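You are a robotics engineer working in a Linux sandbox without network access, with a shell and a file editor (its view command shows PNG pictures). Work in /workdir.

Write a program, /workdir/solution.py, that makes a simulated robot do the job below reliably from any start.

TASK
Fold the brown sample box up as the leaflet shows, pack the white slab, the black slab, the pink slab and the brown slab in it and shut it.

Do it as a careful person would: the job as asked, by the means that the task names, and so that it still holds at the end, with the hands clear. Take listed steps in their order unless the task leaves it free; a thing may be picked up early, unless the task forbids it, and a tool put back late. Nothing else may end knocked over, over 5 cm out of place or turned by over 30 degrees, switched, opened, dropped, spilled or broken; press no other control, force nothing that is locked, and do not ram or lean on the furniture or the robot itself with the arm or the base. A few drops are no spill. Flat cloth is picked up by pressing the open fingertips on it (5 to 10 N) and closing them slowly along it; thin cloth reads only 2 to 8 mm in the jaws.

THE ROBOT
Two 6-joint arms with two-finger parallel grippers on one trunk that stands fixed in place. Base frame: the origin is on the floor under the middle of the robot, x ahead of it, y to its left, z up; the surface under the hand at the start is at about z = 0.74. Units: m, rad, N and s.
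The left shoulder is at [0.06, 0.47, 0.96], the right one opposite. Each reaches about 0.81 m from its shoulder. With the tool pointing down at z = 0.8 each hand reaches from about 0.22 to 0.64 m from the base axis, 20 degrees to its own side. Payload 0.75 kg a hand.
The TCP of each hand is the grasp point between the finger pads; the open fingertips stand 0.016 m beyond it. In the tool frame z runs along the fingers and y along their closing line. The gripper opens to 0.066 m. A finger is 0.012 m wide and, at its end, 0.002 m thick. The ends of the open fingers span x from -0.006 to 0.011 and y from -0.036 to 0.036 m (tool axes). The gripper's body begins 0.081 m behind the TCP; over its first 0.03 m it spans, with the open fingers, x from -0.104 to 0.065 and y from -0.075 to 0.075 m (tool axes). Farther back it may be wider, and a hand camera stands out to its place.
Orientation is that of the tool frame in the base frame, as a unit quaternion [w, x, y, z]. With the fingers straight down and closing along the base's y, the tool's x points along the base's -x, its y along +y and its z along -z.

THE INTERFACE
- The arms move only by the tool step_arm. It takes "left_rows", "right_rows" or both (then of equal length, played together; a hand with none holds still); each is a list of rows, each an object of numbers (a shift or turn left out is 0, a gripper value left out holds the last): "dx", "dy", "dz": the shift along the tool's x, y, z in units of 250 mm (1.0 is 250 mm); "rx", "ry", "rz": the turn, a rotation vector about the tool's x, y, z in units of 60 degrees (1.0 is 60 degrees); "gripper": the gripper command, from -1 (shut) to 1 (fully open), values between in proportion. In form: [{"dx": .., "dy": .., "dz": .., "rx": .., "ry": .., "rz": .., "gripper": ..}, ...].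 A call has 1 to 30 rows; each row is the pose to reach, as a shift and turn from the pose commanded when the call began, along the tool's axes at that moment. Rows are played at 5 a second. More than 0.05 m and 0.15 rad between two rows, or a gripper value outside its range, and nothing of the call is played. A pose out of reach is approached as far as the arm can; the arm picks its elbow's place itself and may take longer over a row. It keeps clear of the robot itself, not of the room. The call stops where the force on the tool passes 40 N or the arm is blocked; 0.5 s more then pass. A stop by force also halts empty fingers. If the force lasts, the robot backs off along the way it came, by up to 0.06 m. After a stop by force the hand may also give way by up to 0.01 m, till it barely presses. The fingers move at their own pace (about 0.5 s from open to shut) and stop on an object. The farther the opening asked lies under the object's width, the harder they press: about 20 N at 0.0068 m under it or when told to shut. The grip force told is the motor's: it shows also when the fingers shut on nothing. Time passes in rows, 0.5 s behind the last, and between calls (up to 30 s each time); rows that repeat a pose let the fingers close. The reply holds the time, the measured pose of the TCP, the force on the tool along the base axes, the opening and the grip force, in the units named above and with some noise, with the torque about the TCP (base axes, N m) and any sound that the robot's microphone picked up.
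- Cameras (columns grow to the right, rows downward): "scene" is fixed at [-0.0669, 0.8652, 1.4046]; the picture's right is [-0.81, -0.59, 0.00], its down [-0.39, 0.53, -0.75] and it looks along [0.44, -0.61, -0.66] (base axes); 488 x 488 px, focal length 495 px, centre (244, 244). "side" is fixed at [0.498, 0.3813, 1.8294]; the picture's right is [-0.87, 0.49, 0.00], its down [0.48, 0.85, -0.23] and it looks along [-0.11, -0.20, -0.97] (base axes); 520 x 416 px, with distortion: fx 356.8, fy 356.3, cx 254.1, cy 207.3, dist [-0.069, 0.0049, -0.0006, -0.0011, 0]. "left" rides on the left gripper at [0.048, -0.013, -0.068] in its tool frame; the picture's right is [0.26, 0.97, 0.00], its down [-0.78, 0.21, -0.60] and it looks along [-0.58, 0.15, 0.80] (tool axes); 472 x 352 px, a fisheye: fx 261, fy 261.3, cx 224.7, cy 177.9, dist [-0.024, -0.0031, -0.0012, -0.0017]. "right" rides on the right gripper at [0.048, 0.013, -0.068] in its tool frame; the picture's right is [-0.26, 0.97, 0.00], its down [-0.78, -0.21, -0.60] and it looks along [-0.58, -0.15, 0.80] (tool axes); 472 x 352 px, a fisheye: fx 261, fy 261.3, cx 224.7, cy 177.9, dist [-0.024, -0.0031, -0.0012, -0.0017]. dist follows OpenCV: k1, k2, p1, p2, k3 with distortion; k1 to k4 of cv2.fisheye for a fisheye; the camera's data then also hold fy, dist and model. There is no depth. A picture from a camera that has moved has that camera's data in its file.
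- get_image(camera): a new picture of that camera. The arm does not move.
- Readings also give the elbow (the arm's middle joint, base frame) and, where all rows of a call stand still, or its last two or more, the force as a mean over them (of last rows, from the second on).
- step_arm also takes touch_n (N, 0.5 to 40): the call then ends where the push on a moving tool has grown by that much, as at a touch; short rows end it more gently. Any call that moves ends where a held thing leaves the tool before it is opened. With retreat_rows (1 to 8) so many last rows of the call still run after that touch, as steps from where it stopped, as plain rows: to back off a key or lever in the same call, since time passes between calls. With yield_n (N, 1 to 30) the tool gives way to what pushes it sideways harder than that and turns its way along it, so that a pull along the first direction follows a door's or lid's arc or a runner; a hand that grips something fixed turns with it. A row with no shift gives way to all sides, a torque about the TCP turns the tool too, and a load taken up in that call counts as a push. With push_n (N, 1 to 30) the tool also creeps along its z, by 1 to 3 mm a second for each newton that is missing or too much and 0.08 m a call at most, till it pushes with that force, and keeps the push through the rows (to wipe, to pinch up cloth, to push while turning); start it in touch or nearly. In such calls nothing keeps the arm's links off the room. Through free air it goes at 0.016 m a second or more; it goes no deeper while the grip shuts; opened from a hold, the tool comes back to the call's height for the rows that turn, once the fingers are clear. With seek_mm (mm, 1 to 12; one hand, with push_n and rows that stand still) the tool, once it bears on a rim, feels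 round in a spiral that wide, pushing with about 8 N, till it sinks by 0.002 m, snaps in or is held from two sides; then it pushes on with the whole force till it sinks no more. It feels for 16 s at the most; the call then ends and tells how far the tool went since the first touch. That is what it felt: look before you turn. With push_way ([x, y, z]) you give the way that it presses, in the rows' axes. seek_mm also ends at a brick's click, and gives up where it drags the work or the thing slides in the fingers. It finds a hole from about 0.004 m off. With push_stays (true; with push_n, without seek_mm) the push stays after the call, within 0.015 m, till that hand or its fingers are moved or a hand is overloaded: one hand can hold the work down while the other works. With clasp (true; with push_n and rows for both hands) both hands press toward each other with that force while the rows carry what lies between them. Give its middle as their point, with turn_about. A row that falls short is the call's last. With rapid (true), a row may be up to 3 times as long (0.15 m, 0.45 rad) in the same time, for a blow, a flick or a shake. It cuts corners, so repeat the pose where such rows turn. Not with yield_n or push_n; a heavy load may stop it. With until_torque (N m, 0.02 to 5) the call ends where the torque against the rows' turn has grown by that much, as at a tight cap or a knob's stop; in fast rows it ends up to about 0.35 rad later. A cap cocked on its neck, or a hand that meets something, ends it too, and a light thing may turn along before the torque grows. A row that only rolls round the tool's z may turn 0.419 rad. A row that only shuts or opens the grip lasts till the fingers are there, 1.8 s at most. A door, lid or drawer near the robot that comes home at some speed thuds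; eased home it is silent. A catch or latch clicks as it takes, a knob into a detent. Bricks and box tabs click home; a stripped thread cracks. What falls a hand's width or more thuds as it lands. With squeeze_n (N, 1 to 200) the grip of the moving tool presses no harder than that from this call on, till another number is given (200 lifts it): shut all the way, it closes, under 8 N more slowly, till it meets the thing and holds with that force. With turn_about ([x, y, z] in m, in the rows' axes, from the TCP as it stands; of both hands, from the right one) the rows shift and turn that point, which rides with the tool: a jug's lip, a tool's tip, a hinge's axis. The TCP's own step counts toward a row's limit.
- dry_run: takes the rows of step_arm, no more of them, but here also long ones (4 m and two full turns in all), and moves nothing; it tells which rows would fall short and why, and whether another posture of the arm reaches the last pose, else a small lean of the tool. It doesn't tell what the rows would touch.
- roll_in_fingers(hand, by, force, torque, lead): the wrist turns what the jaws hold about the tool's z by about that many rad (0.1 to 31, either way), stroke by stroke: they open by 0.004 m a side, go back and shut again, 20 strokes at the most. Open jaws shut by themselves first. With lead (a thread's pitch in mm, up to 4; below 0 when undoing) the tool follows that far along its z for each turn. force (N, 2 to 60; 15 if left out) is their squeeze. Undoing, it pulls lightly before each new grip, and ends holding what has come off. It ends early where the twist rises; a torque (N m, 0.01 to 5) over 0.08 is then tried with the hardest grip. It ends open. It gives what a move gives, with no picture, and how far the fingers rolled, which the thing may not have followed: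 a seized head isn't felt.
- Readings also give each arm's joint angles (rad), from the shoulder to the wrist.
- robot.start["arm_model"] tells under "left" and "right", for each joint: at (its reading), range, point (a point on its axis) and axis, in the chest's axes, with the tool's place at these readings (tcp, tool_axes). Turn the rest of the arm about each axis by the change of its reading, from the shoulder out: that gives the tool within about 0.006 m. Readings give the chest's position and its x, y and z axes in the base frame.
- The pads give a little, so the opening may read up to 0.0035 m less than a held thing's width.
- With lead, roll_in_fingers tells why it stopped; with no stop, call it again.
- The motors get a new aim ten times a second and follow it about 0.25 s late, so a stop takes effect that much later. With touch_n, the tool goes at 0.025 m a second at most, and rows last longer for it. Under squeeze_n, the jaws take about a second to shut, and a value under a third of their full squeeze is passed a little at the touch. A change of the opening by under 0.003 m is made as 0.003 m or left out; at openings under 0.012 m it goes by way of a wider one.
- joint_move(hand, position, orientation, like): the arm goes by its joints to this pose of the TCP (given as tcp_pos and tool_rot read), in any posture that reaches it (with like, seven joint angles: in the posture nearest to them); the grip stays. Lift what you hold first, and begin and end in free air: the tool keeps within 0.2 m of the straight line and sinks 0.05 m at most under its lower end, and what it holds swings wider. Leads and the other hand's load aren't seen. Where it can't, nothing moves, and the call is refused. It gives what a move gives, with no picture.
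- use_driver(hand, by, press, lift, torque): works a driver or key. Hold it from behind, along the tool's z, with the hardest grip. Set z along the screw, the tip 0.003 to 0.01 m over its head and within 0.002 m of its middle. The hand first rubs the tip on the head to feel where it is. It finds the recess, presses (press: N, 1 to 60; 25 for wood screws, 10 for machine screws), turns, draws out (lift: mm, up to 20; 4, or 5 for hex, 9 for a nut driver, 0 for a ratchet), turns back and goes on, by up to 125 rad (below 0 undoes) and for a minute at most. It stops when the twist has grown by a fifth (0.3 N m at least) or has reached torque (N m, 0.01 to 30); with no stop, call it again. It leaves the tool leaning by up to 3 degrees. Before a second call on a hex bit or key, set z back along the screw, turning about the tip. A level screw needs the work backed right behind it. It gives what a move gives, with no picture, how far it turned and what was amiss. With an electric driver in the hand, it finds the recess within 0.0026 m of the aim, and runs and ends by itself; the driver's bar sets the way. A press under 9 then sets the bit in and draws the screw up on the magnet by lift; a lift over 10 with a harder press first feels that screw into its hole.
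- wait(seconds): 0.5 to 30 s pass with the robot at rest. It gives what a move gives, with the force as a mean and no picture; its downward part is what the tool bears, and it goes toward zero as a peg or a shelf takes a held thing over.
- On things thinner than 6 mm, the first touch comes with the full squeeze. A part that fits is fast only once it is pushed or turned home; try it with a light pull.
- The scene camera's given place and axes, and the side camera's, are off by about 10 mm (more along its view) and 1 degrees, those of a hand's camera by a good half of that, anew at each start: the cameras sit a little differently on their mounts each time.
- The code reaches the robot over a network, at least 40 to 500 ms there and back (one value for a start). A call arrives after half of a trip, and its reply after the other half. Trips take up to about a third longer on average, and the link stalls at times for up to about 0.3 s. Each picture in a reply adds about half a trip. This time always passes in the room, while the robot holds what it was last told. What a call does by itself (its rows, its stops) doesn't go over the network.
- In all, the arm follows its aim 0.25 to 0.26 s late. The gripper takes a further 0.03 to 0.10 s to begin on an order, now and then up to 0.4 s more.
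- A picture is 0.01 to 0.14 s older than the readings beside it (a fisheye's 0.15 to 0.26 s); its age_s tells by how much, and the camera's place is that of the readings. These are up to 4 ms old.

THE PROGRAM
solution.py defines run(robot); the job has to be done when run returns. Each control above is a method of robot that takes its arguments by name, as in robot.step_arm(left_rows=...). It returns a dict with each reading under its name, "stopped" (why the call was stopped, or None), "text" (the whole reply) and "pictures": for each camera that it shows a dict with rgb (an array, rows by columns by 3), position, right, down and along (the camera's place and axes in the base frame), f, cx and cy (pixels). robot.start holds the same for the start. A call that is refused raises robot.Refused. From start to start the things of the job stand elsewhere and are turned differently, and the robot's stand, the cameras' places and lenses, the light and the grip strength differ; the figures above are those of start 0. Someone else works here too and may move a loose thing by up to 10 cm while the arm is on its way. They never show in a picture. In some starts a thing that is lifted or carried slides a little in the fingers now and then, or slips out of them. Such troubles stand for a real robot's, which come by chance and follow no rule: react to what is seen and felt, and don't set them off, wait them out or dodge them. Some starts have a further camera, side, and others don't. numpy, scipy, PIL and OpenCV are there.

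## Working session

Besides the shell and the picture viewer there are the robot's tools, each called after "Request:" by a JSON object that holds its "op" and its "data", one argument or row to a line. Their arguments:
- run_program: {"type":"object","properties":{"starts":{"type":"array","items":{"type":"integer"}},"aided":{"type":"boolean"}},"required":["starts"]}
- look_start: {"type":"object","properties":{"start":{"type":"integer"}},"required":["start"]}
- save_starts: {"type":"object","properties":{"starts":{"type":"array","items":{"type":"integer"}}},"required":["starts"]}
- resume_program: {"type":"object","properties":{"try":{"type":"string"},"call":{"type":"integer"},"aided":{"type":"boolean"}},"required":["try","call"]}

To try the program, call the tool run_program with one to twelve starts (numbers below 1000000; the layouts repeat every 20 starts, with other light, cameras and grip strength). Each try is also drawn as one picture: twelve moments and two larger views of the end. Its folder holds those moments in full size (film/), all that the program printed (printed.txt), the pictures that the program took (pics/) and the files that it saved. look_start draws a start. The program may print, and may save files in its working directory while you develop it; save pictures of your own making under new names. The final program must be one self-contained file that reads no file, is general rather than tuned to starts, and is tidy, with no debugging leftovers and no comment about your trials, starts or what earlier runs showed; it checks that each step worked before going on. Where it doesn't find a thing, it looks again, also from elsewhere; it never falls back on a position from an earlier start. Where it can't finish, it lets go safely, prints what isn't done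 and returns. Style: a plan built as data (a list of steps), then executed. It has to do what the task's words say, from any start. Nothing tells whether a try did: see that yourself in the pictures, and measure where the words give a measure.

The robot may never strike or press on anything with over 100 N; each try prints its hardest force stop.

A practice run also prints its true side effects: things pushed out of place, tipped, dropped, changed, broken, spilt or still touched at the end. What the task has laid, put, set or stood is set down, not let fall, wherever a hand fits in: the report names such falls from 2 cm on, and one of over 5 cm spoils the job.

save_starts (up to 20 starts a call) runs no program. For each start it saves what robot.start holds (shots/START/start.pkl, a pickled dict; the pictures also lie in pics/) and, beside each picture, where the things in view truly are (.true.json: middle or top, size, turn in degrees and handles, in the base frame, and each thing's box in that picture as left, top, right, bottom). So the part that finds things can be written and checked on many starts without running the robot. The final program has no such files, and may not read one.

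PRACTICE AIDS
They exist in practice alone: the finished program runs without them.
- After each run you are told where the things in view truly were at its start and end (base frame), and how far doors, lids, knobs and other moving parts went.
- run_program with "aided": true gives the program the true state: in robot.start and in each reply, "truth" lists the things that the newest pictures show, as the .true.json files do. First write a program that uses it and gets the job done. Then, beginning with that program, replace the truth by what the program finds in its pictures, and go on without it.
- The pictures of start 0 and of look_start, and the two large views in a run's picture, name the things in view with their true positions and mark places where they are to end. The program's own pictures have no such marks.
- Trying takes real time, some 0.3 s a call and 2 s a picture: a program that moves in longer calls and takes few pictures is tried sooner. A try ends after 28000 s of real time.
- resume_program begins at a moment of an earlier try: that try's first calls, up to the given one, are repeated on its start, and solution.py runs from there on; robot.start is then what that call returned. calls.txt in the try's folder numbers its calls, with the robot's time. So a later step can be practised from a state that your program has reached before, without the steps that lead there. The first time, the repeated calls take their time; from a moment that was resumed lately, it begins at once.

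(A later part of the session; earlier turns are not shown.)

```bash
cd /workdir/src; cat h_job.py i_plan.py dev.py; cat mk.sh ../lg.sh
```

```text
# ---------------------------------------------------------------- the job

HEADINGS = np.radians([-45, 45, 135])
# How the hand may lean on a slab, in the box and outside it; and how high each hand carries a slab's foot.
BED_LEANS = [(lean, 0) for lean in (0, 8, -8, 20, -20)]
LEANS = [(lean * a, roll * b) for leans in ((10, 20, 31), (42,)) for roll in (0, 7, 12) for lean in leans
         for a in (1, -1) for b in (1, -1)[:1 + roll]]
CLEAR = {"left": 0.809, "right": 0.783}


class Job(Worker):
    """Finds the things, does the steps, and sees how they came out."""

    def __init__(self, robot):
        super().__init__(robot)
        self.moved, self.packed, self.tries = False, set(), Counter()

    # ------------------------------------------------------------ finding the box

    def find_blank(self):
        """Finds the flat blank, and on it the errors of the left arm and of the cameras."""
        world = self.world
        self.go("right", [HIGH["right"]])
        for _ in range(3):
            scene = self.picture("scene")
            world.search([scene], np.array([0.39, 0.24, 0.1]), 0.2, 0.8, 0.01, 0.06)
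            world.fit([scene], {"box": (world.x["box"], (0.05, 0.05, 0.1)), "scene": (0, LENS_SPREAD)}, (6, 4, 3, 2))
            views = []
            for X, Y, Z, heading, lean in ((0, 0, .16, 0, (0, 0)), (0, -.08, .10, -1.2, (.35, 0)),
                                           (-.04, .08, .10, -1.9, (-.3, .2)), (0, .2, .10, -.6, (-.3, -.3)),
                                           (.02, 0, .09, .6, (0, -.4)), (-.06, -.03, .09, -.3, (.2, .3))):
                p, R = world.box.point(X, Y, Z), rot(flat(lean)) @ Rz(heading) @ DOWN
                p[0] = np.clip(p[0], 0.29, 0.46)
                self.go("left", [Pose(p + k * (HIGH["left"].p - p), R, OPEN) for k in (0, 0.2, 0.4, 0.7)])
                views.append(self.picture("left"))
            world.learn_mount(views)
            world.search(views[:3], world.x["box"], 0.05, 0.15, 0.005, 0.03)
            fit = world.fit(views, {"box": (world.x["box"].copy(), (0.05, 0.05, 0.1)), "left": (0, ARM_SPREAD)},
                            (24, 16, 12, 8, 5, 3, 2))
            if fit.share > 0.8:
                world.fit([scene], {"box": (world.x["box"].copy(), 1e-5), "scene": (0, LENS_SPREAD)}, (10, 6, 4, 3, 2))
                return fit
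            world.x.update(left=np.zeros(11), scene=np.zeros(6))
            self.go("left", [HIGH["left"]])
        raise Lost("the flat box is not to be seen")

    def find_box(self, guesses):
        """From high up, finds roughly where the box stands; returns the guesses of its shape, moved there."""
        world = self.world
        self.doubts = [guess.changed(place=guess.place + (x, y, 0))
                       for guess in guesses[:2] for x, y in product((-0.05, 0.05), repeat=2)] + guesses
        self.go("left", [HIGH["left"]])
        views, middle, found = [self.picture("scene"), self.picture("left")], np.mean([g.place for g in guesses], 0), []
        for guess in guesses[:2]:
            world.box = guess
            found.append((world.search(views, middle, 0.18, 0.8, 0.01, 0.06), world.x["box"]))
        return [guess.changed(place=max(found, key=lambda f: f[0])[1]) for guess in guesses]

    def survey(self, guesses, loose=(), sure=True):
        """Looks at the box from all round and fits its place and shape."""
        middle = np.mean([guesses[0].own(guesses[0].on(name, np.mean(PANELS[name][3], 0)))[1]
                          for name in loose or ["base"]])
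        for least in (0.82, 0.75, 0.6):
            self.doubts = guesses = guesses if sure else self.find_box(guesses)
            self.world.box = guesses[0]
            target = guesses[0].point(0, np.clip(0.8 * middle, -0.04, 0.2), 0.02 + 0.05 * (middle > 0.15))
            views = [self.view_of("left", target, heading) for heading in HEADINGS]
            if self.world.settle(views, guesses, loose).share > least:
                self.doubts = []
                return views
            sure = False
        raise Lost("the box is not to be seen")

    def look_closely(self):
        """From just before a script begins: whether the box is still there."""
        world, box = self.world, self.world.box
        fit = world.fit([self.picture("left")], {"box": (box.place, (0.002, 0.002, 0.01))}, (8, 5, 3, 2))
        there = fit.share > 0.55 and math.dist(box.place[:2], world.x["box"][:2]) < 0.008
        if not there:
            world.box = box
        return there

    # ------------------------------------------------------------ folding

    def fold(self, scripts, loose, leave, sprung_back=()):
        """Carries out, with the left hand, the one of the scripts that suits it, and looks at the outcome.
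        `sprung_back` holds the angles that the creases go to where the fold does not hold."""
        scripts = [partial(script, s=s, place=leave) for script in scripts for s in (1, -1)]
        was = self.world.box
        index, q = self.choose("left", [script(was)[0] for script in scripts])
        first = scripts[index](was)[0][0].path[0]
        try:
            self.reach("left", first, q)
            if not self.look_closely() and not self.moved:
                raise Failed("the box is not where it was")
        except Failed:
            self.survey([was], sure=False)
            self.moved = math.dist(was.place[:2], self.world.x["box"][:2]) < 0.005
            raise
        self.moved, was = False, self.world.box
        moves, after = scripts[index](was)
        undone = [was.changed(sprung_back)] * bool(sprung_back) + [was]
        try:
            self.play("left", moves)
        except Failed:
            self.survey([undone[0], after] + undone[1:], loose, sure=False)
            raise
        self.survey([after] + [shape.changed(place=after.place) for shape in undone], loose)

    def slide(self, place):
        sides = [partial(drag_by_side, sx=sx) for sx in (1, -1) if self.world.box.angles[named("side", sx)] > 60]
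        self.fold(sides or [drag_blank], (), place)

    def put_in_place(self, place):
        """Slides the box to where a step needs it, if it stands far from there."""
        off = self.world.x["box"] - place
        if math.hypot(*off[:2]) > 0.022 or abs(off[2]) > 0.12:
            self.slide(place)

    def effort(self, sx):
        """How awkward it is to lift and bend this side where the box stands."""
        lifted = self.world.box.changed({named("side", sx): 22})
        lifts = [lift_side(lifted, s, None, sx)[0] for s in (1, -1)]
        folds = [raise_side(lifted, s, None, sx, lean)[0] for s in (1, -1) for lean in (0, 15, -15)]
        return max(self.arms["left"].easiest(lifts)[0], self.arms["left"].easiest(folds)[0])

    def lift(self, step, leave, sx):
        if self.effort(sx) > 3:
            self.put_in_place(step.place)
        self.fold([partial(lift_side, sx=sx)], [named("side", sx)], leave)

    def stand_up(self, step, leave, sx, script):
        try:
            self.fold([partial(script, sx=sx, lean=lean) for lean in (0, 15, -15)], [named("side", sx)], leave)
        except NoRoom:
            self.slide(step.place)
            raise

    def bend(self, step, leave, scripts, loose, sprung_back=()):
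        self.put_in_place(step.place)
        try:
            self.fold(scripts, loose, leave, sprung_back=sprung_back)
        except NoRoom:
            self.slide(step.place)
            raise

    def lock(self, step, leave):
        self.body.clicks = 0
        self.bend(step, leave, [fold_inner_wall], ["front", "rim", "inner"], {"front": 48, "rim": 43, "inner": 20})
        if self.world.box.angles["front"] > 80:
            self.world.box = self.world.box.changed(LOCKED)

    def is_curled(self):
        return sum(front_angles(self.world.box)[1:]) > 20

    def has_clicked(self):
        return self.body.clicks > 0 or self.tries["click the tabs in"] > 1

    def is_bent(self, **least):
        return all(self.world.box.angles[name] > angle for name, angle in least.items())

    # ------------------------------------------------------------ packing

    def find_slabs(self, step, leave):
        """Finds the slabs on their board, and on them the errors of the right arm and its camera."""
        world, views = self.world, []
        self.go("left", [HIGH["left"]])
        world.x["right"] = np.zeros(11)
        for x, y, heading in ((0.31, -0.10, 0.9), (0.33, -0.10, 0.0), (0.36, -0.23, -0.2)):
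            self.go("right", [Pose(np.array([x, y, 1.0]), Rz(heading) @ DOWN, OPEN)])
            views.append(self.picture("right"))
        world.learn_mount(views)
        found = {name: max((world.spot_slab([view], name, lying((0.47, -0.15), BOARD), 0.25) for view in views),
                           key=lambda spot: spot[0])[1] for name in SLABS}
        middle = np.median(list(found.values()), 0)
        for heading, lean in ((0.9, -0.25), (-0.6, -0.1), (0.2, -0.45)):
            R = Rz(heading) @ Ry(lean) @ DOWN
            p = flat(middle, BOARD) - 0.17 * R @ unit([-0.25, 0, 1])
            self.go("right", [Pose(p + k * (HIGH["right"].p - p), R, OPEN) for k in (0, 0.2, 0.4, 0.6)])
            views.append(self.picture("right"))
        world.learn_mount(views)
        world.x.update(found)
        priors = {name: (place.copy(), (0.05, 0.05, 0.0005, 0.3, 0.001, 0.001)) for name, place in found.items()}
        fit = world.fit(views[1:], dict(priors, right=(0, ARM_SPREAD)), (24, 16, 12, 8, 5, 3, 2))
        if fit.share < 0.6:
            for name in SLABS:
                del world.x[name]
            raise Failed("the slabs are not clearly seen")
        return fit

    def knows_slabs(self):
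        return all(name in self.world.x for name in SLABS)

    def see_slab(self, hand, name):
        """From just above: sees that the slab is near where it should be; returns how far it lies from there."""
        world, views, old = self.world, [self.picture(hand)], self.world.x[name]
        score, place = world.spot_slab(views, name, old, 0.025) if is_level(old) else (1, old)
        world.x[name] = np.r_[place[:4], old[4:]]
        fit = world.fit(views, {name: (world.x[name].copy(), (0.02, 0.02, 0.003, 0.2, 0.001, 0.001))})
        if score < 0.15 or fit.share < 0.5:
            world.x[name] = old
            raise Failed("the %s slab is not where it should be" % name)
        return math.dist(old[:2], world.x[name][:2])

    def seek_slab(self, name, places):
        """Looks for a slab round each of the places in turn, from higher up and from three sides."""
        for place in places:
            hand, other = HANDS if place[1] > 0.03 else HANDS[::-1]
            self.go(other, [HIGH[other]])
            views = [self.view_of(hand, flat(place, TABLE), heading + 0.7 * SIGNS[hand][0], 0.17)
                     for heading in (-0.9, 0.0, 0.9)]
            if self.world.locate_slab(views, name, place):
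                return
        raise Lost("the %s slab is not to be seen" % name)

    def carry_slab(self, hand, name, goal, leans):
        """Takes a slab to the goal, and sees that it lies there."""
        world, arm, origin = self.world, self.arms[hand], self.world.x[name]
        if not is_level(origin):
            leans = sorted(leans, key=lambda lean: max(across_slab(end, 1, *lean).R[2, 2] for end in (origin, goal)))
        grips = [(goal + (0, 0, 0, half, 0, 0), dict(clear=CLEAR[hand], s=s, lean=lean, roll=roll))
                 for lean, roll in leans for s in (1, -1) for half in (0, math.pi)]
        index, q = self.choose(hand, (take_slab(origin, **way) + set_slab(end, **way) for end, way in grips), 1.2)
        end, way = grips[index]
        try:
            self.reach(hand, take_slab(origin, **way)[0].path[0], q)
            if self.see_slab(hand, name) > 0.015:
                return self.carry_slab(hand, name, goal, leans)
            origin = world.x[name]
            try:
                for move in take_slab(origin, **way) + set_slab(end, **way):
                    self.body.play(hand, move)
            except Failed:
                if SLAB_HELD[0] < arm.gap < SLAB_HELD[1]:
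                    self.play(hand, [Move([raised(arm.aim, 0.02)])] + set_slab(origin, **way))
                else:
                    self.let_go(hand)
                raise
            world.x[name] = end
            self.see_slab(hand, name)
        except Failed:
            self.seek_slab(name, [arm.aim.p, origin, goal])
            raise

    def fetch(self, step, leave, name):
        """Sets the slab down level in front of the box: with the right hand, unless it is already on the left."""
        self.go("right", [HIGH["right"]])
        self.survey([self.world.box])
        hand, other = HANDS if self.world.x[name][1] > 0.03 else HANDS[::-1]
        if hand == "right":
            self.put_in_place(step.place)
        self.go(other, [HIGH[other]])
        self.carry_slab(hand, name, RELAY, LEANS)

    def is_fetched(self, name):
        place = self.world.x[name]
        return is_level(place) and place[0] > 0.28 and place[1] > 0.03

    def pack(self, step, leave, name):
        self.go("right", [HIGH["right"]])
        self.survey([self.world.box])
        box = self.world.box
        self.carry_slab("left", name, lying(box.point(*SLABS[name].bed), TABLE + CARD, box.place[2]), BED_LEANS)
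        if math.dist(box.own(self.world.x[name]), SLABS[name].bed) < 0.015:
            self.packed.add(name)

    def is_packed(self, name):
        return name in self.packed

    # ------------------------------------------------------------ shutting

    def shut(self, step, leave):
        self.survey([self.world.box], ["back", "lid", "flap"])
        self.bend(step, leave, [shut_lid], ["back", "lid"], {"back": 48, "lid": 52, "flap": 22})

    def is_shut(self, least=160):
        back, lid = (self.world.box.angles[name] for name in ("back", "lid"))
        return back > 75 and back + lid > least

    def can_shut(self):
        """Whether the wings will pass over the back ears, and the flap is folded enough to be tucked in."""
        return self.is_shut() or self.world.box.angles["lid"] < 40 and self.is_bent(flap=50)


# ---------------------------------------------------------------- the plan

# A step: its stage, its title, where the box is to stand for it, how it is done, and how it is told that it is done.
Step = namedtuple("Step", "stage title place do done")
TRIES = 6


def bent(crease, least):
    return partial(Job.is_bent, **{crease: least})


def bending(stage, title, place, scripts, creases, least):
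    """A step that is done when the first of its creases stands at more than the least angle."""
    return Step(stage, title, place, partial(Job.bend, scripts=scripts, loose=creases), bent(creases[0], least))


def plan():
    """The job in the leaflet's order."""
    steps, where = [], {-1: "near", 1: "far"}
    for sx in (1, -1):
        side = named("side", sx)
        steps += [Step("sides", "lift the %s side" % where[sx], SIDE_PLACE[sx], partial(Job.lift, sx=sx),
                       bent(side, 14))]
        steps += [Step("sides", "%s the %s side up" % (verb, where[sx]), SIDE_PLACE[sx],
                       partial(Job.stand_up, sx=sx, script=script), bent(side, least))
                  for verb, script, least in (("bend", raise_side, 31), ("fold", fold_side, 68))]
    for sx, (sy, ear) in product((-1, 1), ((-1, "front ear"), (1, "back ear"))):
        steps += [bending("ears", "fold the %s %s in" % (where[sx], ear), EAR_PLACE[sx],
                          [partial(fold_ear, sx=sx, sy=sy)], [named(ear, sx)], 74)]
    steps += [
        bending("front", "lift the front wall", FRONT_PLACE, [partial(lift_front, sx=sx) for sx in (-1, 1)], ["front"], 17),
        bending("front", "raise the front wall", FRONT_PLACE, [raise_front], ["front"], 41),
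        Step("rim", "fold the wall top over", FRONT_PLACE, partial(Job.bend, scripts=[fold_rim], loose=["rim", "front"]),
             Job.is_curled),
        Step("lock", "fold the inner wall down", FRONT_PLACE, Job.lock, bent("front", 80)),
        Step("lock", "click the tabs in", FRONT_PLACE, partial(Job.bend, scripts=[press_rim], loose=["front"]),
             Job.has_clicked),
        bending("back", "raise the back wall", FRONT_PLACE, [raise_back], ["back", "lid"], 13),
        Step("back", "press the tabs home", LID_PLACE[1], partial(Job.bend, scripts=[press_rim], loose=["back", "lid"]),
             bent("rim", 84))]
    steps += [bending("lid", "raise the %s wing" % where[sx], LID_PLACE[sx], [partial(raise_wing, sx=sx)],
                      [named("wing", sx)], 33) for sx in (1, -1)]
    steps += [bending("lid", "fold the flap in", LID_PLACE[-1], [raise_flap], ["flap"], 50)]
    steps += [bending("lid", "fold the %s wing in" % where[sx], LID_PLACE[sx], [partial(overfold, sx=sx)],
                      [named("wing", sx)], 83) for sx in (-1, 1)]
    steps += [Step("slabs", "find the slabs", PACK_PLACE, Job.find_slabs, Job.knows_slabs)]
    for name in SLABS:
        steps += [Step(name, "fetch the %s slab" % name, PACK_PLACE, partial(Job.fetch, name=name),
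                       partial(Job.is_fetched, name=name)),
                  Step(name, "pack the %s slab" % name, PACK_PLACE, partial(Job.pack, name=name),
                       partial(Job.is_packed, name=name))]
    return steps + [
        Step("shut", "lay the lid back", PACK_PLACE,
             partial(Job.bend, scripts=[lay_lid_back], loose=["back", "lid", "flap"]), Job.can_shut),
        Step("shut", "shut the lid", PACK_PLACE, Job.shut, Job.is_shut),
        Step("shut", "press the lid home", PACK_PLACE, partial(Job.bend, scripts=[press_lid], loose=["back", "lid"]),
             partial(Job.is_shut, least=177))]


def execute(job, steps):
    """Stage by stage, takes up the first step that is not done; `steps` keeps what remains."""
    while steps:
        stage = [step for step in steps if step.stage == steps[0].stage]
        step = next((step for step in stage if not step.done(job)), None)
        if step is None:
            del steps[:len(stage)]
            continue
        job.tries[step.title] += 1
        if job.tries[step.title] > TRIES:
            raise Failed("could not %s" % step.title)
        try:
            step.do(job, step, (steps[steps.index(step) + 1:] or [step])[0].place)
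        except Failed as trouble:
            print("Trouble at '%s': %s" % (step.title, trouble))


def run(robot):
    job, steps = Job(robot), plan()
    try:
        job.find_blank()
        execute(job, steps)
        print("The box is folded, packed and shut.")
    except (Failed, Lost) as trouble:
        print("Stopped: %s. Not done: %s." % (trouble, "; ".join(step.title for step in steps)))


# ================= development harness (not part of the final program)
import pickle, base64, time, traceback
np.set_printoptions(linewidth=200, suppress=True, precision=1)
TRUE = {'left side': 'side-', 'right side': 'side+', 'left front ear': 'front ear-', 'right front ear': 'front ear+', 'left back ear': 'back ear-', 'right back ear': 'back ear+',
        'front wall': 'front', 'wall top': 'rim', 'inner wall': 'inner', 'back wall': 'back', 'lid': 'lid', 'lid flap': 'flap', 'left lid wing': 'wing-', 'right lid wing': 'wing+'}
ABBR = {'side-': 'S-', 'side+': 'S+', 'front ear-': 'FE-', 'front ear+': 'FE+', 'back ear-': 'BE-', 'back ear+': 'BE+', 'front': 'F', 'rim': 'R', 'inner': 'I', 'back': 'B', 'lid': 'L', 'flap': 'FL', 'wing-': 'W-', 'wing+': 'W+'}
class Spy:
    def __init__(self, robot):
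        self.r, self.n, self.start, self.Refused, self.truth, self.heard = robot, 0, robot.start, robot.Refused, {}, ''
        self.note(robot.start)
    def note(self, r):
        self.truth.update({t['name']: t for t in r.get('truth', [])})
        self.heard += ' '.join(re.findall(r'heard: .*', r.get('text', '')))
        if r.get('stopped') and LOG: log('  STOP@%d' % self.n, r['stopped'][:110])
    def __getattr__(self, k):
        f = getattr(self.r, k)
        def call(*a, **kw):
            r = f(*a, **kw); self.n += 1; self.note(r); return r
        return call
LOG = open('log.txt', 'w') if 'run' in globals() and not globals().get('OFFLINE') else None
def log(*a):
    LOG.write(' '.join(map(str, a)) + '\n'); LOG.flush()
class Dev(Job):
    KEEP = ('moved', 'packed')
    def __init__(self, robot):
        super().__init__(Spy(robot)); self.spy = self.body.robot; self.nsaved = 0; self.shown = {}; self.gauge = None; self.title = 'start'; self.t0 = time.time(); self.doubts_ = None
        play = self.body.play
        def logged(hand, move):
            self.depth += 1
            try: play(hand, move)
            finally:
                self.depth -= 1; note(hand, 'in' if self.inside else 'free')
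                if self.inside and not self.depth: self.say('  .', hand)
        self.joint_log = []; self.depth = 0; travel = self.body.travel
        def note(hand, kind):
            a = self.arms[hand]; self.joint_log.append((hand, kind, self.title, a.last.q.copy(), a.last.side.copy(), a.last.press, a.bias.copy(), a.q.copy(), a.gap, tuple(a.last.command), np.r_[self.body.reply[hand + '_wrist_force'], self.body.reply[hand + '_torque']]))
        def travelled(hand, q): travel(hand, q); note(hand, 'travel')
        self.body.play = logged; self.body.travel = travelled; self.inside = False
        if STATE:
            d = pickle.loads(base64.b64decode(STATE))
            self.spy.n, self.gauge = d['n'], d['gauge']; self.spy.truth = {**d['truth'], **self.spy.truth}
            self.world.x.update({k: lying(v, v[3], v[2]) if k in SLABS and len(v) == 4 else v for k, v in d['x'].items()}); self.world.mount = d['mount']
            for k, v in d.get('more', {}).items(): setattr(self, k, v)
            for h, a in self.arms.items(): a.bias, a.last = d['arms'][h][0], Row(*d['arms'][h][1])
    def mark(self):
        pickle.dump(dict(n=self.spy.n, gauge=self.gauge, truth=self.spy.truth, x=self.world.x, mount=self.world.mount, more={k: getattr(self, k, None) for k in self.KEEP},
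                         arms={h: (a.bias, tuple(a.last)) for h, a in self.arms.items()}), open('mark_%d.pkl' % self.spy.n, 'wb'))
    def play(self, hand, moves):
        self.inside = True
        try: super().play(hand, moves)
        finally: self.inside = False
    def tplace(self):
        b = self.spy.truth['brown sample box']; return np.array([b['centre'][0], b['centre'][1], math.radians(b['yaw'])])
    def tangles(self):
        A = {n: self.spy.truth['brown sample box ' + k]['now'] for k, n in TRUE.items() if 'brown sample box ' + k in self.spy.truth}
        if self.title == 'shut the lid' and 'lid' in A:
            l = self.spy.truth['brown sample box lid']; v = np.subtract(l['centre'], l['pivot']) @ Rz(self.tplace()[2])
            A['back'] = (math.degrees(math.atan2(v[2], v[1])) + 60) % 360 - 60 - A['lid']
        return A
    def tbox(self):
        if 'brown sample box' not in self.spy.truth: return None
        if self.gauge is None: self.gauge = self.tplace(), self.world.x['box'].copy()
        t0, b0 = self.gauge
        return self.world.box.changed(self.tangles(), b0 + np.r_[(Rz(b0[2] - t0[2]) @ flat(self.tplace() - t0))[:2], (self.tplace() - t0)[2]])
    def say(self, tag, hand='left'):
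        a = self.arms[hand]; s = ''
        if 'brown sample box' in self.spy.truth:
            b = self.spy.truth['brown sample box']; A = self.tangles()
            s = 'box %d,%d y%d' % (*(np.array(b['centre'][:2]) * 1000).round(), b['yaw']) + (' t%d' % b['tilt'] if b['tilt'] else '')
            s += ''.join(' %s=%.0f' % (ABBR[k], v) for k, v in A.items() if abs(v - self.shown.get(k, 0)) > 2.5)
            self.shown.update({k: v for k, v in A.items() if abs(v - self.shown.get(k, 0)) > 2.5})
        if tag == '  .': tag += ' e%s F%s g%.1f' % (((a.pose_at(a.q, 0).p - a.aim.p) * 1000).round().astype(int), np.round(self.body.reply[hand + '_wrist_force']).astype(int), a.gap * 1000) + ('/%d' % g if (g := self.body.reply[hand + '_grasp_force']) > 3 else '')
        if tag.startswith('  .') and self.title == 'shut the lid' and (t := self.tbox()):
            P = a.pose_at(a.q, a.gap); tips = sorted((P.p + P.R @ [TIP_X, k * a.gap / 2, TIP] for k in (1, -1)), key=lambda p: -p[1])
            (u, v), tip = [((p - t.frames[n][1]) @ t.frames[n][0] - [0, .3295, -.0015]) * 1000 for p, n in zip(tips, ('lid', 'flap'))], t.on('flap', (0, .373))
            s += ' a%.0f(%+.0f) b%.0f(%+.0f) tip %.0f,%.0f' % (-u[1], -u[2], v[1], -v[2], t.own(tip)[1] * 1000, (tip[2] - TABLE) * 1000)
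        log(tag, '|', s, self.spy.heard); self.spy.heard = ''
    def keep(self, tag, views, **more):
        t = self.tbox(); self.nsaved += 1
        pickle.dump(dict(tag=tag, title=self.title, views=[(v.name, v.lens, v.joints, v.gap) for v in views], x={k: x.copy() for k, x in self.world.x.items()}, mount=dict(self.world.mount),
                         true=t and (t.place, t.angles), truth=dict(self.spy.truth), **more), open('views_%03d.pkl' % self.nsaved, 'wb'))
    def picture(self, camera):
        v = super().picture(camera); self.recent = (getattr(self, 'recent', []) + [v])[-8:]; return v
    def survey(self, guesses, loose=(), sure=True):
        settle = self.world.settle
        def watched(views, guesses, loose):
            fit = settle(views, guesses, loose); b, t = self.world.box, self.tbox()
            self.keep('survey', views, guesses=[(g.place, g.angles) for g in guesses], loose=list(loose))
            self.say('  survey#%d q%.2f %s' % (self.nsaved, fit.share, ' '.join('%s%.0f' % (ABBR[k], b.angles[k]) for k in loose)) + (' d%s %s' % (((b.place - t.place) * [1000, 1000, 57]).round().astype(int),
                     ' '.join('%s%+.0f' % (ABBR[k], b.angles[k] - t.angles[k]) for k in CREASES if abs(b.angles[k] - t.angles[k]) > 4)) if t else ''))
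            return fit
        self.world.settle = watched
        try: return super().survey(guesses, loose, sure)
        finally: del self.world.settle
    def find_box(self, guesses):
        g = super().find_box(guesses); t = self.tbox(); self.keep('find', self.recent[-2:], guesses=[(g.place, g.angles) for g in guesses])
        self.say('  find#%d %s' % (self.nsaved, t and (g[0].place - t.place) * [1000, 1000, 57])); return g
    def look_closely(self):
        o = self.world.x['box'].copy(); r = super().look_closely(); r2 = (self.world.x['box'] - o) * [1000, 1000, 57]; self.keep('standoff', self.recent[-1:]); self.say('  standoff#%d %s %s q%.2f' % (self.nsaved, r, r2, self.world.tally([self.world.match(self.recent[-1], 'box', 2)]).share)); return r
    def slab(self, name):
        t = self.spy.truth.get(name + ' slab')
        return '%s est %s' % (name, self.world.x[name] * [1000, 1000, 1000, 57.3, 57.3, 57.3]) + (' true %s y%d t%d' % (np.array(t['centre']) * 1000, t['yaw'], t['tilt']) if t else '')
    def see_slab(self, hand, name):
        old = self.world.x[name].copy()
        try: return super().see_slab(hand, name)
        finally: self.keep('see', self.recent[-1:], name=name, old=old); self.say('  see#%d %s %s q%.2f' % (self.nsaved, hand, self.slab(name), self.world.tally([self.world.match(self.recent[-1], name, 2)]).share))
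    def seek_slab(self, name, places):
        try: return super().seek_slab(name, places)
        finally: self.keep('seek', self.recent[-3:], name=name, places=places); self.say('  seek#%d %s' % (self.nsaved, self.slab(name)))
def run(robot):
    W = Dev(robot); steps = plan()
    def wrap(step):
        def do(job, step_, leave):
            W.title = step.title; W.mark(); log('== %s (mark %d, %.0f s)' % (step.title, W.spy.n, time.time() - W.t0))
            try: return step.do(job, step, leave)
            except Failed as e: log('  FAILED', e); raise Failed('@%d ' % W.spy.n + str(e)[-90:])
            finally:
                if step.stage == 'slabs' and W.knows_slabs(): W.keep('slabs', W.recent[-6:]); [log('  ', W.slab(k)) for k in SLABS]
        return step._replace(do=do)
    try:
        if not STATE:
            fit = W.find_blank(); W.tbox(); W.keep('blank', W.recent[-7:]); W.say('calib %.2f %s efforts %.1f %.1f' % (fit.share, W.world.x['left'] * 1000, W.effort(1), W.effort(-1)))
        steps = [wrap(s) for s in plan()]
        if STATE and FROM: steps = steps[next(i for i, s in enumerate(steps) if s.stage == FROM):]
        steps = steps[:next((i + 1 for i, s in enumerate(steps) if s.title == UNTIL), len(steps))]
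        execute(W, steps); print('DONE', end=' ')
    except (Failed, Lost) as e: print('STOPPED', e)
    except Exception: print(traceback.format_exc()[-900:])
    pickle.dump(W.joint_log, open('joints.pkl', 'wb')); W.picture('scene'); W.say('end'); print('%d calls %.0f s' % (W.spy.n, time.time() - W.t0))
UNTIL = FROM = None
#!/bin/bash
# mk.sh 'python body' [run mark]
cd /workdir/src
echo "$1" > x_exp.py
python3 b.py x_exp.py $2 $3
#!/bin/bash
# lg.sh [run] [from title]
cd /workdir/runs; r=$(ls -d *${1:-_start}* | tail -1); echo $r
awk -v t="${2:-==}" 'index($0,t){p=1} p' $r/log.txt | grep -v "standoff.*True" | cut -c1-170
```

```bash
cd /workdir/runs; for s in 8 15; do echo "=== $s"; awk 'index($0,"== lift the front wall"){p=1} index($0,"== fold the inner wall down"){c++} p&&c<2' 074_start$s/log.txt | cut -c1-150; done
```

```text
=== 8
== lift the front wall (mark 266, 753 s)
  standoff#26 True [ 1.5 -0.6  0.1] q0.99 | box 373,332 y1 
  . e[ 1  0 -1] F[ 1 -1  3] g25.1 | box 373,332 y1 
  . e[ 0  1 -1] F[-1  0  5] g1.8/33 | box 373,332 y1 
  . e[1 1 0] F[-10  13  16] g1.9/33 | box 374,292 y1 t55 S+=88 FE+=89 F=55 B=-3 
  . e[ 0  1 -1] F[11 -8  0] g1.8/32 | box 374,333 y0 S+=77 FE+=82 F=24 
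  . e[ 0  1 -1] F[11 -8 -4] g1.8/32 | box 360,349 y-2 B=-0 
  . e[ 1  2 -1] F[-1  1 -7] g19.8 | box 359,350 y-2 
  survey#27 q0.96 F22 d[1 0 0]  | box 359,350 y-2 
== raise the front wall (mark 286, 793 s)
  standoff#28 True [ 0.2 -0.9  0.3] q0.93 | box 359,350 y-2 
  . e[-1 -4  3] F[  1 -20  16] g35.5 | box 359,350 y-2 
  . e[ 3 10 -5] F[  6 -10  -7] g3.0/7 | box 360,360 y-1 t1 F=34 R=4 
  . e[-1  7 -5] F[ 8 -8 -2] g4.0/10 | box 358,371 y-1 F=73 R=8 
  . e[ 2 10 -6] F[-7 11  4] g3.0/7 | box 359,361 y-1 F=43 R=4 
  . e[ 1  8 -6] F[  9 -12  -6] g3.0/7 | box 359,362 y-1 
  . e[ 5  7 -7] F[-8 15  0] g20.0 | box 359,362 y-1 F=34 R=1 
  survey#29 q0.97 F33 d[ 1  0 -1]  | box 359,362 y-1 
== raise the front wall (mark 308, 844 s)
  standoff#30 True [ 0.1 -1.2  0.1] q0.83 | box 359,362 y-1 
  . e[1 2 0] F[-8 10  4] g25.9 | box 359,362 y-1 
  . e[0 1 1] F[  8 -13  -8] g1.8/33 | box 358,363 y-1 F=41 
  . e[0 1 1] F[ 8 -6 -3] g2.1/33 | box 359,364 y-1 S-=69 FE-=129 FE+=145 F=100 
  . e[0 1 1] F[-7 11  3] g1.8/33 | box 357,362 y-1 S+=74 FE-=83 FE+=83 F=50 
  . e[0 1 0] F[-8 10  4] g1.8/33 | box 361,353 y-2 
  . e[1 2 1] F[-8 12  1] g19.8 | box 362,353 y-2 
  survey#31 q0.95 F49 d[-1  1 -1]  | box 362,353 y-2 
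== fold the wall top over (mark 330, 888 s)
  standoff#32 True [ 0.2 -1.1  0.1] q0.94 | box 362,353 y-2 
  . e[ 0 -1  0] F[ 1 -3  4] g20.3 | box 362,353 y-2 
  . e[ 0  0 -1] F[-2  1  6] g2.2/32 | box 362,353 y-2 
  . e[1 0 1] F[ 9 -7 -4] g2.2/33 | box 362,352 y-2 t1 FE-=89 FE+=89 F=88 R=8 
  . e[0 0 0] F[-6  0  7] g2.2/33 | box 361,346 y-3 t1 S-=74 S+=77 FE-=120 FE+=116 F=95 R=58 I=5 
  . e[ 0 -2  1] F[-8  6  4] g2.1/33 | box 359,351 y-1 FE-=83 FE+=83 F=49 R=34 I=2 
  . e[-1  0  0] F[ 0  2 -8] g20.2 | box 359,351 y-1 R=27 
  survey#33 q0.96 R37 F50 d[-1  1 -1] R+10 I-12 | box 359,351 y-1 
== fold the inner wall down (mark 349, 940 s)
  standoff#34 True [ 0.3 -0.6  0.1] q0.97 | box 359,351 y-1 
  . e[1 0 0] F[-3  3 -4] g24.2 | box 359,351 y-1 
  . e[1 0 1] F[ 4 -4  0] g1.8/33 | box 359,352 y-1 
  . e[-1  0  0] F[-6 -1  7] g1.9/32 | box 357,344 y-2 S-=77 S+=80 FE-=112 FE+=108 F=93 R=53 I=14 
  . e[-1  0  0] F[-4  0  8] g15.4/4 | box 357,346 y-2 S-=80 R=60 
  . e[ 0 -3  4] F[-10   7  22] g35.8 | box 357,346 y-2 S-=85 S+=85 FE+=105 I=34 
  . e[1 1 3] F[-7  8 20] g11.5 | box 357,352 y-2 
  . e[1 1 1] F[ 2  0 17] g12.2 | box 357,352 y-2 S-=88 R=54 I=49 
  . e[ 0  4 -2] F[-5  2 -2] g59.8 | box 356,353 y-2 FE-=98 FE+=93 F=89 R=59 
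  . e[ 0  2 -3] F[-1  1 -6] g59.7 | box 356,353 y-2 S-=83 FE-=90 FE+=89 F=86 R=54 I=42 
  . e[-1  2 -4] F[ 3 -1  8] g59.7 | box 356,353 y-2 FE-=93 FE+=93 F=89 I=58 
  . e[-2  2 -5] F[-3  1 -7] g59.7 | box 355,353 y-3 FE-=90 FE+=90 F=86 I=46 
  STOP@367 stopped in row 21 (left hand): the held thing left the tool; the commanded pose is now the measured one
  . e[-2 -1 -3] F[-2 -1  6] g33.4 | box 355,348 y-2 S-=86 R=49 I=99 
  . e[-1  0 -2] F[-2  2  6] g8.2/24 | box 355,357 y-1 S+=88 F=90 R=59 I=120 
  . e[-1  0 -2] F[-2  2  6] g8.2/24 | box 355,357 y-1 
  . e[-1  0 -2] F[-2  2  6] g8.2/24 | box 355,357 y-1 
  . e[-1  0 -2] F[-2  2  6] g8.2/24 | box 355,357 y-1 
  . e[-1  0 -2] F[-2  2  6] g8.2/24 | box 355,357 y-1 
  . e[-1  0 -2] F[-2  2  6] g8.2/24 | box 355,357 y-1 
  . e[-1  0 -2] F[-2  2  6] g8.2/24 | box 355,357 y-1 
  . e[ 0 -1  0] F[ 3 -5 23] g16.6/33 | box 354,354 y-1 
  . e[-2 -3 -2] F[-6 -1 10] g24.5 | box 354,358 y-1 R=54 
  . e[ 0  2 -2] F[-3  2 -9] g32.3 | box 355,353 y-1 t2 R=47 I=104 
  . e[-1  0 -1] F[-2  0 -7] g65.9 | box 356,364 y-1 S-=76 S+=81 FE-=83 FE+=83 F=52 R=33 I=69 
  survey#35 q0.97 F53 R31 I69 d[ 0  0 -1] BE++4 | box 356,364 y-1 
=== 15
== lift the front wall (mark 343, 819 s)
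  standoff#36 True [ 0.6 -0.4 -0.1] q1.00 | box 363,328 y-1 
  . e[0 1 0] F[ 4 -2  4] g25.1 | box 363,328 y-1 
  . e[0 0 0] F[1 0 8] g1.7/33 | box 362,328 y-1 
  . e[ 0 -2  0] F[16 -5 -6] g1.7/33 | box 353,347 y-3 
  . e[-1 -1 -2] F[-2  1 -7] g19.8 | box 353,348 y-3 
  survey#37 q0.94  d[2 1 0] FE-+5 | box 353,348 y-3 
  standoff#38 True [ 0.9 -0.2  0.3] q0.99 | box 353,348 y-3 
  . e[ 0  0 -1] F[ 3 -2 -8] g25.5 | box 353,348 y-3 
  . e[0 0 0] F[ 7 -4 -1] g1.7/33 | box 353,348 y-3 
  . e[-1  1 -3] F[-8 12 12] g1.9/33 | box 354,312 y-7 t54 S+=85 FE+=88 F=54 B=-4 
  . e[-1  2 -4] F[12 -8 -5] g1.9/33 | box 368,361 y-11 S+=75 FE+=74 F=23 B=0 
  . e[ 0  1 -1] F[12 -8 -5] g1.7/33 | box 368,361 y-11 t1 
  . e[ 0  2 -2] F[-2  1 -7] g19.8 | box 368,361 y-11 
  survey#39 q0.95 F23 d[ 0  0 -1]  | box 368,361 y-11 
== raise the front wall (mark 382, 879 s)
  standoff#40 True [ 1.6  0.3 -0.2] q0.98 | box 368,361 y-11 
  . e[ 0  0 -1] F[ 3 -1  4] g25.1 | box 368,361 y-11 
  . e[-1  0 -1] F[-3  1  6] g1.7/33 | box 367,361 y-11 
  . e[ 0  0 -1] F[15 -5 -4] g1.7/33 | box 354,352 y-4 
  . e[-1  0 -3] F[-2  0 -7] g19.8 | box 354,352 y-4 
  survey#41 q0.96  d[ 1  0 -1]  | box 354,352 y-4 
  standoff#42 True [-0.1  0.8  0.3] q0.95 | box 354,352 y-4 
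  . e[-1 -4  3] F[  1 -15  11] g35.5 | box 354,352 y-4 
  . e[ 1  9 -6] F[  6 -11  -7] g2.5/10 | box 355,357 y-4 t1 F=37 
  . e[-3  8 -9] F[10 -8 -5] g3.2/12 | box 352,369 y-5 S-=74 FE-=86 FE+=87 F=80 
  . e[ 1  9 -6] F[-9 12  4] g2.5/10 | box 354,358 y-4 t1 FE-=82 FE+=81 F=47 
  . e[ 2 10 -5] F[-9 12  4] g2.5/10 | box 356,356 y-4 t1 
  . e[ 3  9 -7] F[-10  15   2] g20.3 | box 357,355 y-4 F=37 
  survey#43 q0.94 F36 d[1 2 0]  | box 357,355 y-4 
== raise the front wall (mark 422, 952 s)
  standoff#44 True [-0.6 -0.5  0.4] q0.94 | box 357,355 y-4 
  . e[-1  0 -1] F[  9 -13  -8] g22.0 | box 357,355 y-4 
  . e[ 0 -1 -1] F[  8 -12  -1] g1.9/32 | box 357,355 y-4 F=41 
  . e[ 0 -2  0] F[10 -6 -2] g2.1/32 | box 357,356 y-4 S-=69 FE-=131 FE+=144 F=101 
  . e[ 0 -1  1] F[-9 12  4] g1.7/32 | box 355,355 y-3 FE-=82 FE+=81 F=50 
  . e[1 1 0] F[-8 13  4] g1.7/32 | box 355,351 y-3 
  . e[ 0  2 -2] F[-9 13  2] g19.8 | box 355,351 y-3 
  survey#45 q0.96 F49 d[ 2  1 -1]  | box 355,351 y-3 
== fold the wall top over (mark 441, 990 s)
  standoff#46 True [-0.6 -1.5  0.1] q0.96 | box 355,351 y-3 
  . e[ 0 -1  1] F[ 1 -4  4] g19.9 | box 355,351 y-3 
  . e[ 0 -1  1] F[ 1 -3  4] g2.3/32 | box 355,351 y-3 F=47 
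  . e[ 0 -1  0] F[11 -7 -4] g2.3/33 | box 356,351 y-4 FE-=88 FE+=88 F=86 R=8 I=4 
  . e[0 0 0] F[-7  0  9] g2.3/33 | box 354,342 y-4 S-=74 FE-=119 FE+=116 F=95 R=53 I=10 
  . e[ 1 -1  2] F[-7  8  4] g2.1/32 | box 355,350 y-3 FE-=82 FE+=81 F=48 R=33 I=4 
  . e[ 1  1 -1] F[ 0  1 -8] g20.1 | box 355,350 y-3 R=24 I=1 
  survey#47 q0.94 R33 F51 d[ 2  1 -1] R+10 I-11 | box 355,350 y-3 
== fold the inner wall down (mark 460, 1030 s)
  standoff#48 True [-0.9 -0.1  0.1] q0.98 | box 355,350 y-3 
  . e[ 0  0 -1] F[ 3 -3  5] g24.1 | box 355,350 y-3 
  . e[ 0  0 -1] F[-1  0  3] g1.7/33 | box 356,351 y-3 
  . e[-2  0 -1] F[-8 -2  7] g1.9/32 | box 351,344 y-4 S-=77 S+=79 FE-=112 FE+=109 F=94 R=51 I=16 
  . e[-2  1 -2] F[-1  1  9] g15.6/5 | box 352,345 y-4 S-=80 S+=82 R=59 
  . e[-1 -4  3] F[-12   8  23] g35.5 | box 353,345 y-4 S-=84 R=55 I=37 
  . e[ 0 -1  3] F[-12  11  21] g11.4 | box 354,349 y-4 S+=85 FE+=106 
  . e[2 0 3] F[-2 -2 21] g11.6 | box 354,349 y-4 R=50 I=50 
  . e[ 1  4 -1] F[-6  4  2] g60.2 | box 354,354 y-4 S-=88 FE-=109 FE+=104 F=91 I=55 
  . e[-1  3 -5] F[-1  2 -8] g60.2 | box 352,354 y-4 S-=82 FE-=96 FE+=92 F=88 I=44 
  . e[ 0  2 -3] F[ 4 -2 10] g59.9 | box 353,354 y-4 FE+=95 F=91 R=46 I=62 
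  . e[-1  3 -5] F[ 0  0 -7] g60.2 | box 352,354 y-4 FE-=93 FE+=92 I=48 
  . e[-1 -1  1] F[-6  3 15] g33.3/4 | box 352,347 y-4 S-=86 I=103 
  . e[ 0 -2  0] F[-4  0  7] g16.0/26 | box 352,350 y-4 FE-=90 FE+=90 R=54 I=115 
  . e[-1  1 -2] F[-9  6  4] g8.2/28 | box 352,355 y-3 t4 S+=88 R=58 I=121 B=-2 
  . e[-1  1 -2] F[-9  6  4] g8.2/28 | box 352,355 y-3 t4 
  . e[-1  1 -2] F[-9  6  4] g8.2/28 | box 352,355 y-3 t4 
  . e[-1  1 -2] F[-9  6  4] g8.2/28 | box 352,355 y-3 t4 
  . e[-1  1 -2] F[-9  6  4] g8.2/28 | box 352,355 y-3 t4 
  . e[-1  1 -2] F[-9  6  4] g8.2/28 | box 352,355 y-3 t4 
  . e[ 0 -1  2] F[ 2 -4 27] g16.1/33 | box 353,353 y-4 R=62 I=118 
  . e[-2 -3 -2] F[-6 -4 12] g23.8 | box 353,358 y-4 R=55 
  . e[-1  2 -3] F[-3  2 -9] g30.6 | box 352,353 y-3 t2 R=47 I=106 B=2 
  . e[-1  0 -3] F[-2  0 -8] g65.5 | box 353,365 y-3 S-=76 S+=81 FE-=82 FE+=81 F=51 R=32 I=69 
  survey#49 q0.87 F54 R60 I38 d[ 1 -2 -1] R+27 I-31 BE-+8 | box 353,365 y-3 
```

```bash
cd /workdir/runs; for s in 16 5; do echo "=== $s"; awk 'index($0,"== fold the wall top over"){p=1} index($0,"== raise the back wall"){c++} p&&c<1' 074_start$s/log.txt | cut -c1-150; done
```

```text
=== 16
== fold the wall top over (mark 344, 893 s)
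  standoff#34 True [ 0.7 -1.2  0.4] q0.95 | box 367,357 y-2 
  . e[ 0 -1  0] F[-1  2 -6] g20.0 | box 367,357 y-2 
  . e[ 0 -2  1] F[ 4 -6 -1] g2.2/33 | box 367,356 y-2 
  . e[-1  0  0] F[10 -7 -5] g2.2/32 | box 367,356 y-3 FE-=88 FE+=88 F=87 R=8 I=4 
  . e[-2 -1  0] F[-6 -2  8] g2.2/33 | box 364,346 y-3 t1 S-=74 FE-=119 FE+=117 F=96 R=52 I=11 
  . e[ 0 -1  1] F[-7  6  4] g2.2/33 | box 365,355 y-2 FE-=83 FE+=84 F=48 R=33 I=4 
  . e[ 0  2 -1] F[ 0  0 -8] g20.0 | box 365,356 y-2 F=51 R=24 I=1 
  survey#35 q0.96 R36 F50 d[-2  0  0] R+13 I-12 | box 365,356 y-2 
== fold the inner wall down (mark 366, 946 s)
  standoff#36 True [0.  0.4 0.1] q0.96 | box 365,356 y-2 
  . e[ 0 -1 -1] F[ 1 -2  5] g24.1 | box 365,356 y-2 
  . e[ 0 -1 -2] F[ 3 -5  5] g1.9/33 | box 365,356 y-2 
  . e[-1 -1  0] F[-7 -2  8] g1.9/33 | box 364,349 y-3 t1 S-=77 S+=79 FE-=112 FE+=110 F=94 R=51 I=16 
  . e[ 0  0 -1] F[-2  3  8] g15.2/4 | box 365,350 y-3 S-=80 R=59 
  . e[ 0 -4  5] F[-12   8  23] g34.4 | box 365,350 y-3 S-=84 S+=84 FE+=113 R=62 I=25 
  . e[ 0 -2  3] F[-7  7 21] g11.1 | box 365,353 y-3 R=65 
  . e[ 1 -1  4] F[-2  0 22] g12.9 | box 365,353 y-3 R=58 I=38 
  . e[1 2 3] F[-2  3  2] g59.6 | box 365,356 y-3 S-=88 S+=87 F=91 
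  . e[ 0  1 -2] F[ 4 -1 -7] g59.6 | box 364,355 y-3 S-=84 S+=84 FE-=102 FE+=95 I=32 
  . e[ 0  2 -2] F[-2  2 12] g58.8 | box 364,356 y-3 S-=86 R=53 I=52 
  . e[-1  2 -3] F[-1  1 -8] g59.6 | box 362,356 y-3 FE-=95 F=88 R=57 I=39 
  . e[-3  1 -2] F[-4  2  8] g31.4 | box 362,355 y-3 S+=87 FE-=91 FE+=91 R=68 I=84 
  . e[ 0  1 -1] F[-4  5  5] g8.5/14 | box 363,363 y-2 R=71 I=109 
  . e[ 0  1 -1] F[-4  5  5] g8.5/14 | box 363,363 y-2 
  . e[ 0  1 -1] F[-4  5  5] g8.5/14 | box 363,363 y-2 
  . e[ 0  1 -1] F[-4  5  5] g8.5/14 | box 363,363 y-2 
  . e[ 0  1 -1] F[-4  5  5] g8.5/14 | box 363,363 y-2 
  . e[ 0  1 -1] F[-4  5  5] g8.5/14 | box 363,363 y-2 
  . e[ 0  1 -1] F[-4  5  5] g8.5/14 | box 363,363 y-2 
  . e[-1 -1  1] F[ 0 -3 25] g16.6/33 | box 362,358 y-2 
  . e[-3 -4 -2] F[-5 -1 11] g25.2 | box 362,359 y-2 
  . e[-1  0  0] F[ 1  1 -8] g32.2 | box 362,363 y-2 
  . e[-1 -1 -2] F[-1  0 -9] g65.9 | box 362,363 y-2 
  survey#37 q0.87 F90 R43 I115 d[-1  0  0] R-29 I+8 | box 362,363 y-2 
== click the tabs in (mark 396, 1032 s)
  standoff#38 True [-0.6 -0.2  0.2] q0.94 | box 362,363 y-2 
  . e[1 0 1] F[ 2 -1  5] g65.9 | box 362,363 y-2 
  . e[1 0 0] F[ 6 -2 16] g65.5 | box 362,363 y-2 R=80 I=99 
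  . e[ 1  0 -1] F[ 9 -4 29] g65.5 | box 362,363 y-2 S-=89 R=84 I=96 heard: click, click
  . e[-1 -1 -1] F[ 0  1 -9] g65.9 | box 362,363 y-2 
  survey#39 q0.89 F91 d[-1  1  0] R-9 I+9 | box 362,363 y-2 
=== 5
== fold the wall top over (mark 448, 1008 s)
  standoff#47 True [-0.2 -2.   0.6] q0.92 | box 360,352 y-2 
  . e[ 1  0 -1] F[-2  2 -7] g20.2 | box 360,352 y-2 
  . e[1 0 0] F[ 0  0 -2] g2.2/33 | box 360,351 y-2 
  . e[1 0 0] F[11 -7 -5] g2.2/33 | box 360,350 y-2 t1 FE-=89 FE+=89 F=88 R=8 
  . e[0 1 1] F[-7 -1  8] g2.2/32 | box 359,344 y-3 t1 S-=74 FE-=121 FE+=119 F=96 R=57 I=5 
  . e[ 2 -1  2] F[-8  7  3] g2.2/32 | box 357,348 y-1 FE-=83 FE+=82 F=51 R=33 I=2 
  . e[ 2  2 -2] F[ 0  1 -8] g20.2 | box 357,348 y-1 R=26 
  survey#48 q0.97 R37 F51 d[ 0 -1  0] R+10 I-12 | box 357,348 y-1 
== fold the inner wall down (mark 470, 1050 s)
  standoff#49 True [ 0.1 -0.6 -0.2] q0.96 | box 357,348 y-1 
  . e[ 0 -1  1] F[ 2 -3  5] g24.1 | box 357,348 y-1 
  . e[ 0 -1  0] F[ 2 -4  6] g1.8/33 | box 357,348 y-1 
  . e[0 0 1] F[-8 -1  8] g1.8/33 | box 358,340 y-2 t1 S-=77 S+=79 FE-=113 FE+=111 F=94 R=53 I=14 
  . e[0 1 0] F[-3  3  9] g15.1/4 | box 358,342 y-2 S-=81 S+=82 R=61 
  . e[ 0 -2  2] F[-6  5 14] g36.4 | box 358,342 y-2 S-=88 S+=88 F=91 R=74 I=21 
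  . e[0 3 1] F[-6  9 18] g11.9 | box 358,348 y-2 
  . e[ 0  2 -2] F[5 0 9] g12.6 | box 357,348 y-2 S-=92 S+=91 FE-=108 FE+=104 R=83 
  . e[-2  3 -2] F[-1  2 -4] g59.4 | box 355,349 y-2 FE-=103 FE+=100 
  . e[-2  0 -2] F[ 3 -2 -5] g59.4 | box 355,349 y-2 S-=86 S+=86 FE-=93 FE+=90 F=85 R=77 I=15 
  . e[-2  2 -3] F[2 0 8] g59.4 | box 355,349 y-2 S-=89 FE-=95 FE+=93 F=88 R=85 I=21 
  . e[-3  2 -3] F[-1  1 -8] g59.4 | box 354,350 y-2 FE-=92 FE+=91 R=78 I=16 
  . e[-3  2 -3] F[-2  2  8] g34.2 | box 354,348 y-2 S+=90 R=97 I=52 
  . e[-1  4 -1] F[-3  6 12] g23.0/33 | box 354,351 y-2 I=64 
  . e[-1  1 -2] F[-9  8  5] g9.4/32 | box 355,351 y-1 R=70 I=109 
  . e[-1  1 -2] F[-9  8  5] g9.4/32 | box 355,351 y-1 
  . e[-1  1 -2] F[-9  8  5] g9.4/32 | box 355,351 y-1 
  . e[-1  1 -2] F[-9  8  5] g9.4/32 | box 355,351 y-1 
  . e[-1  1 -2] F[-9  8  5] g9.4/32 | box 355,351 y-1 
  . e[-1  1 -2] F[-9  8  5] g9.4/32 | box 355,351 y-1 
  . e[ 0 -2  2] F[ 4 -4 28] g16.6/33 | box 356,349 y-2 R=82 I=98 heard: click, click
  . e[-1 -4 -1] F[-4 -2 11] g25.6 | box 356,351 y-2 
  . e[-1  0 -1] F[-2  1 -9] g32.0 | box 355,355 y-2 
  . e[-1  0 -2] F[-2  0 -9] g65.9 | box 355,355 y-2 
  survey#50 q0.90 F90 R40 I123 d[0 1 0] R-42 I+26 | box 355,355 y-2 
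```

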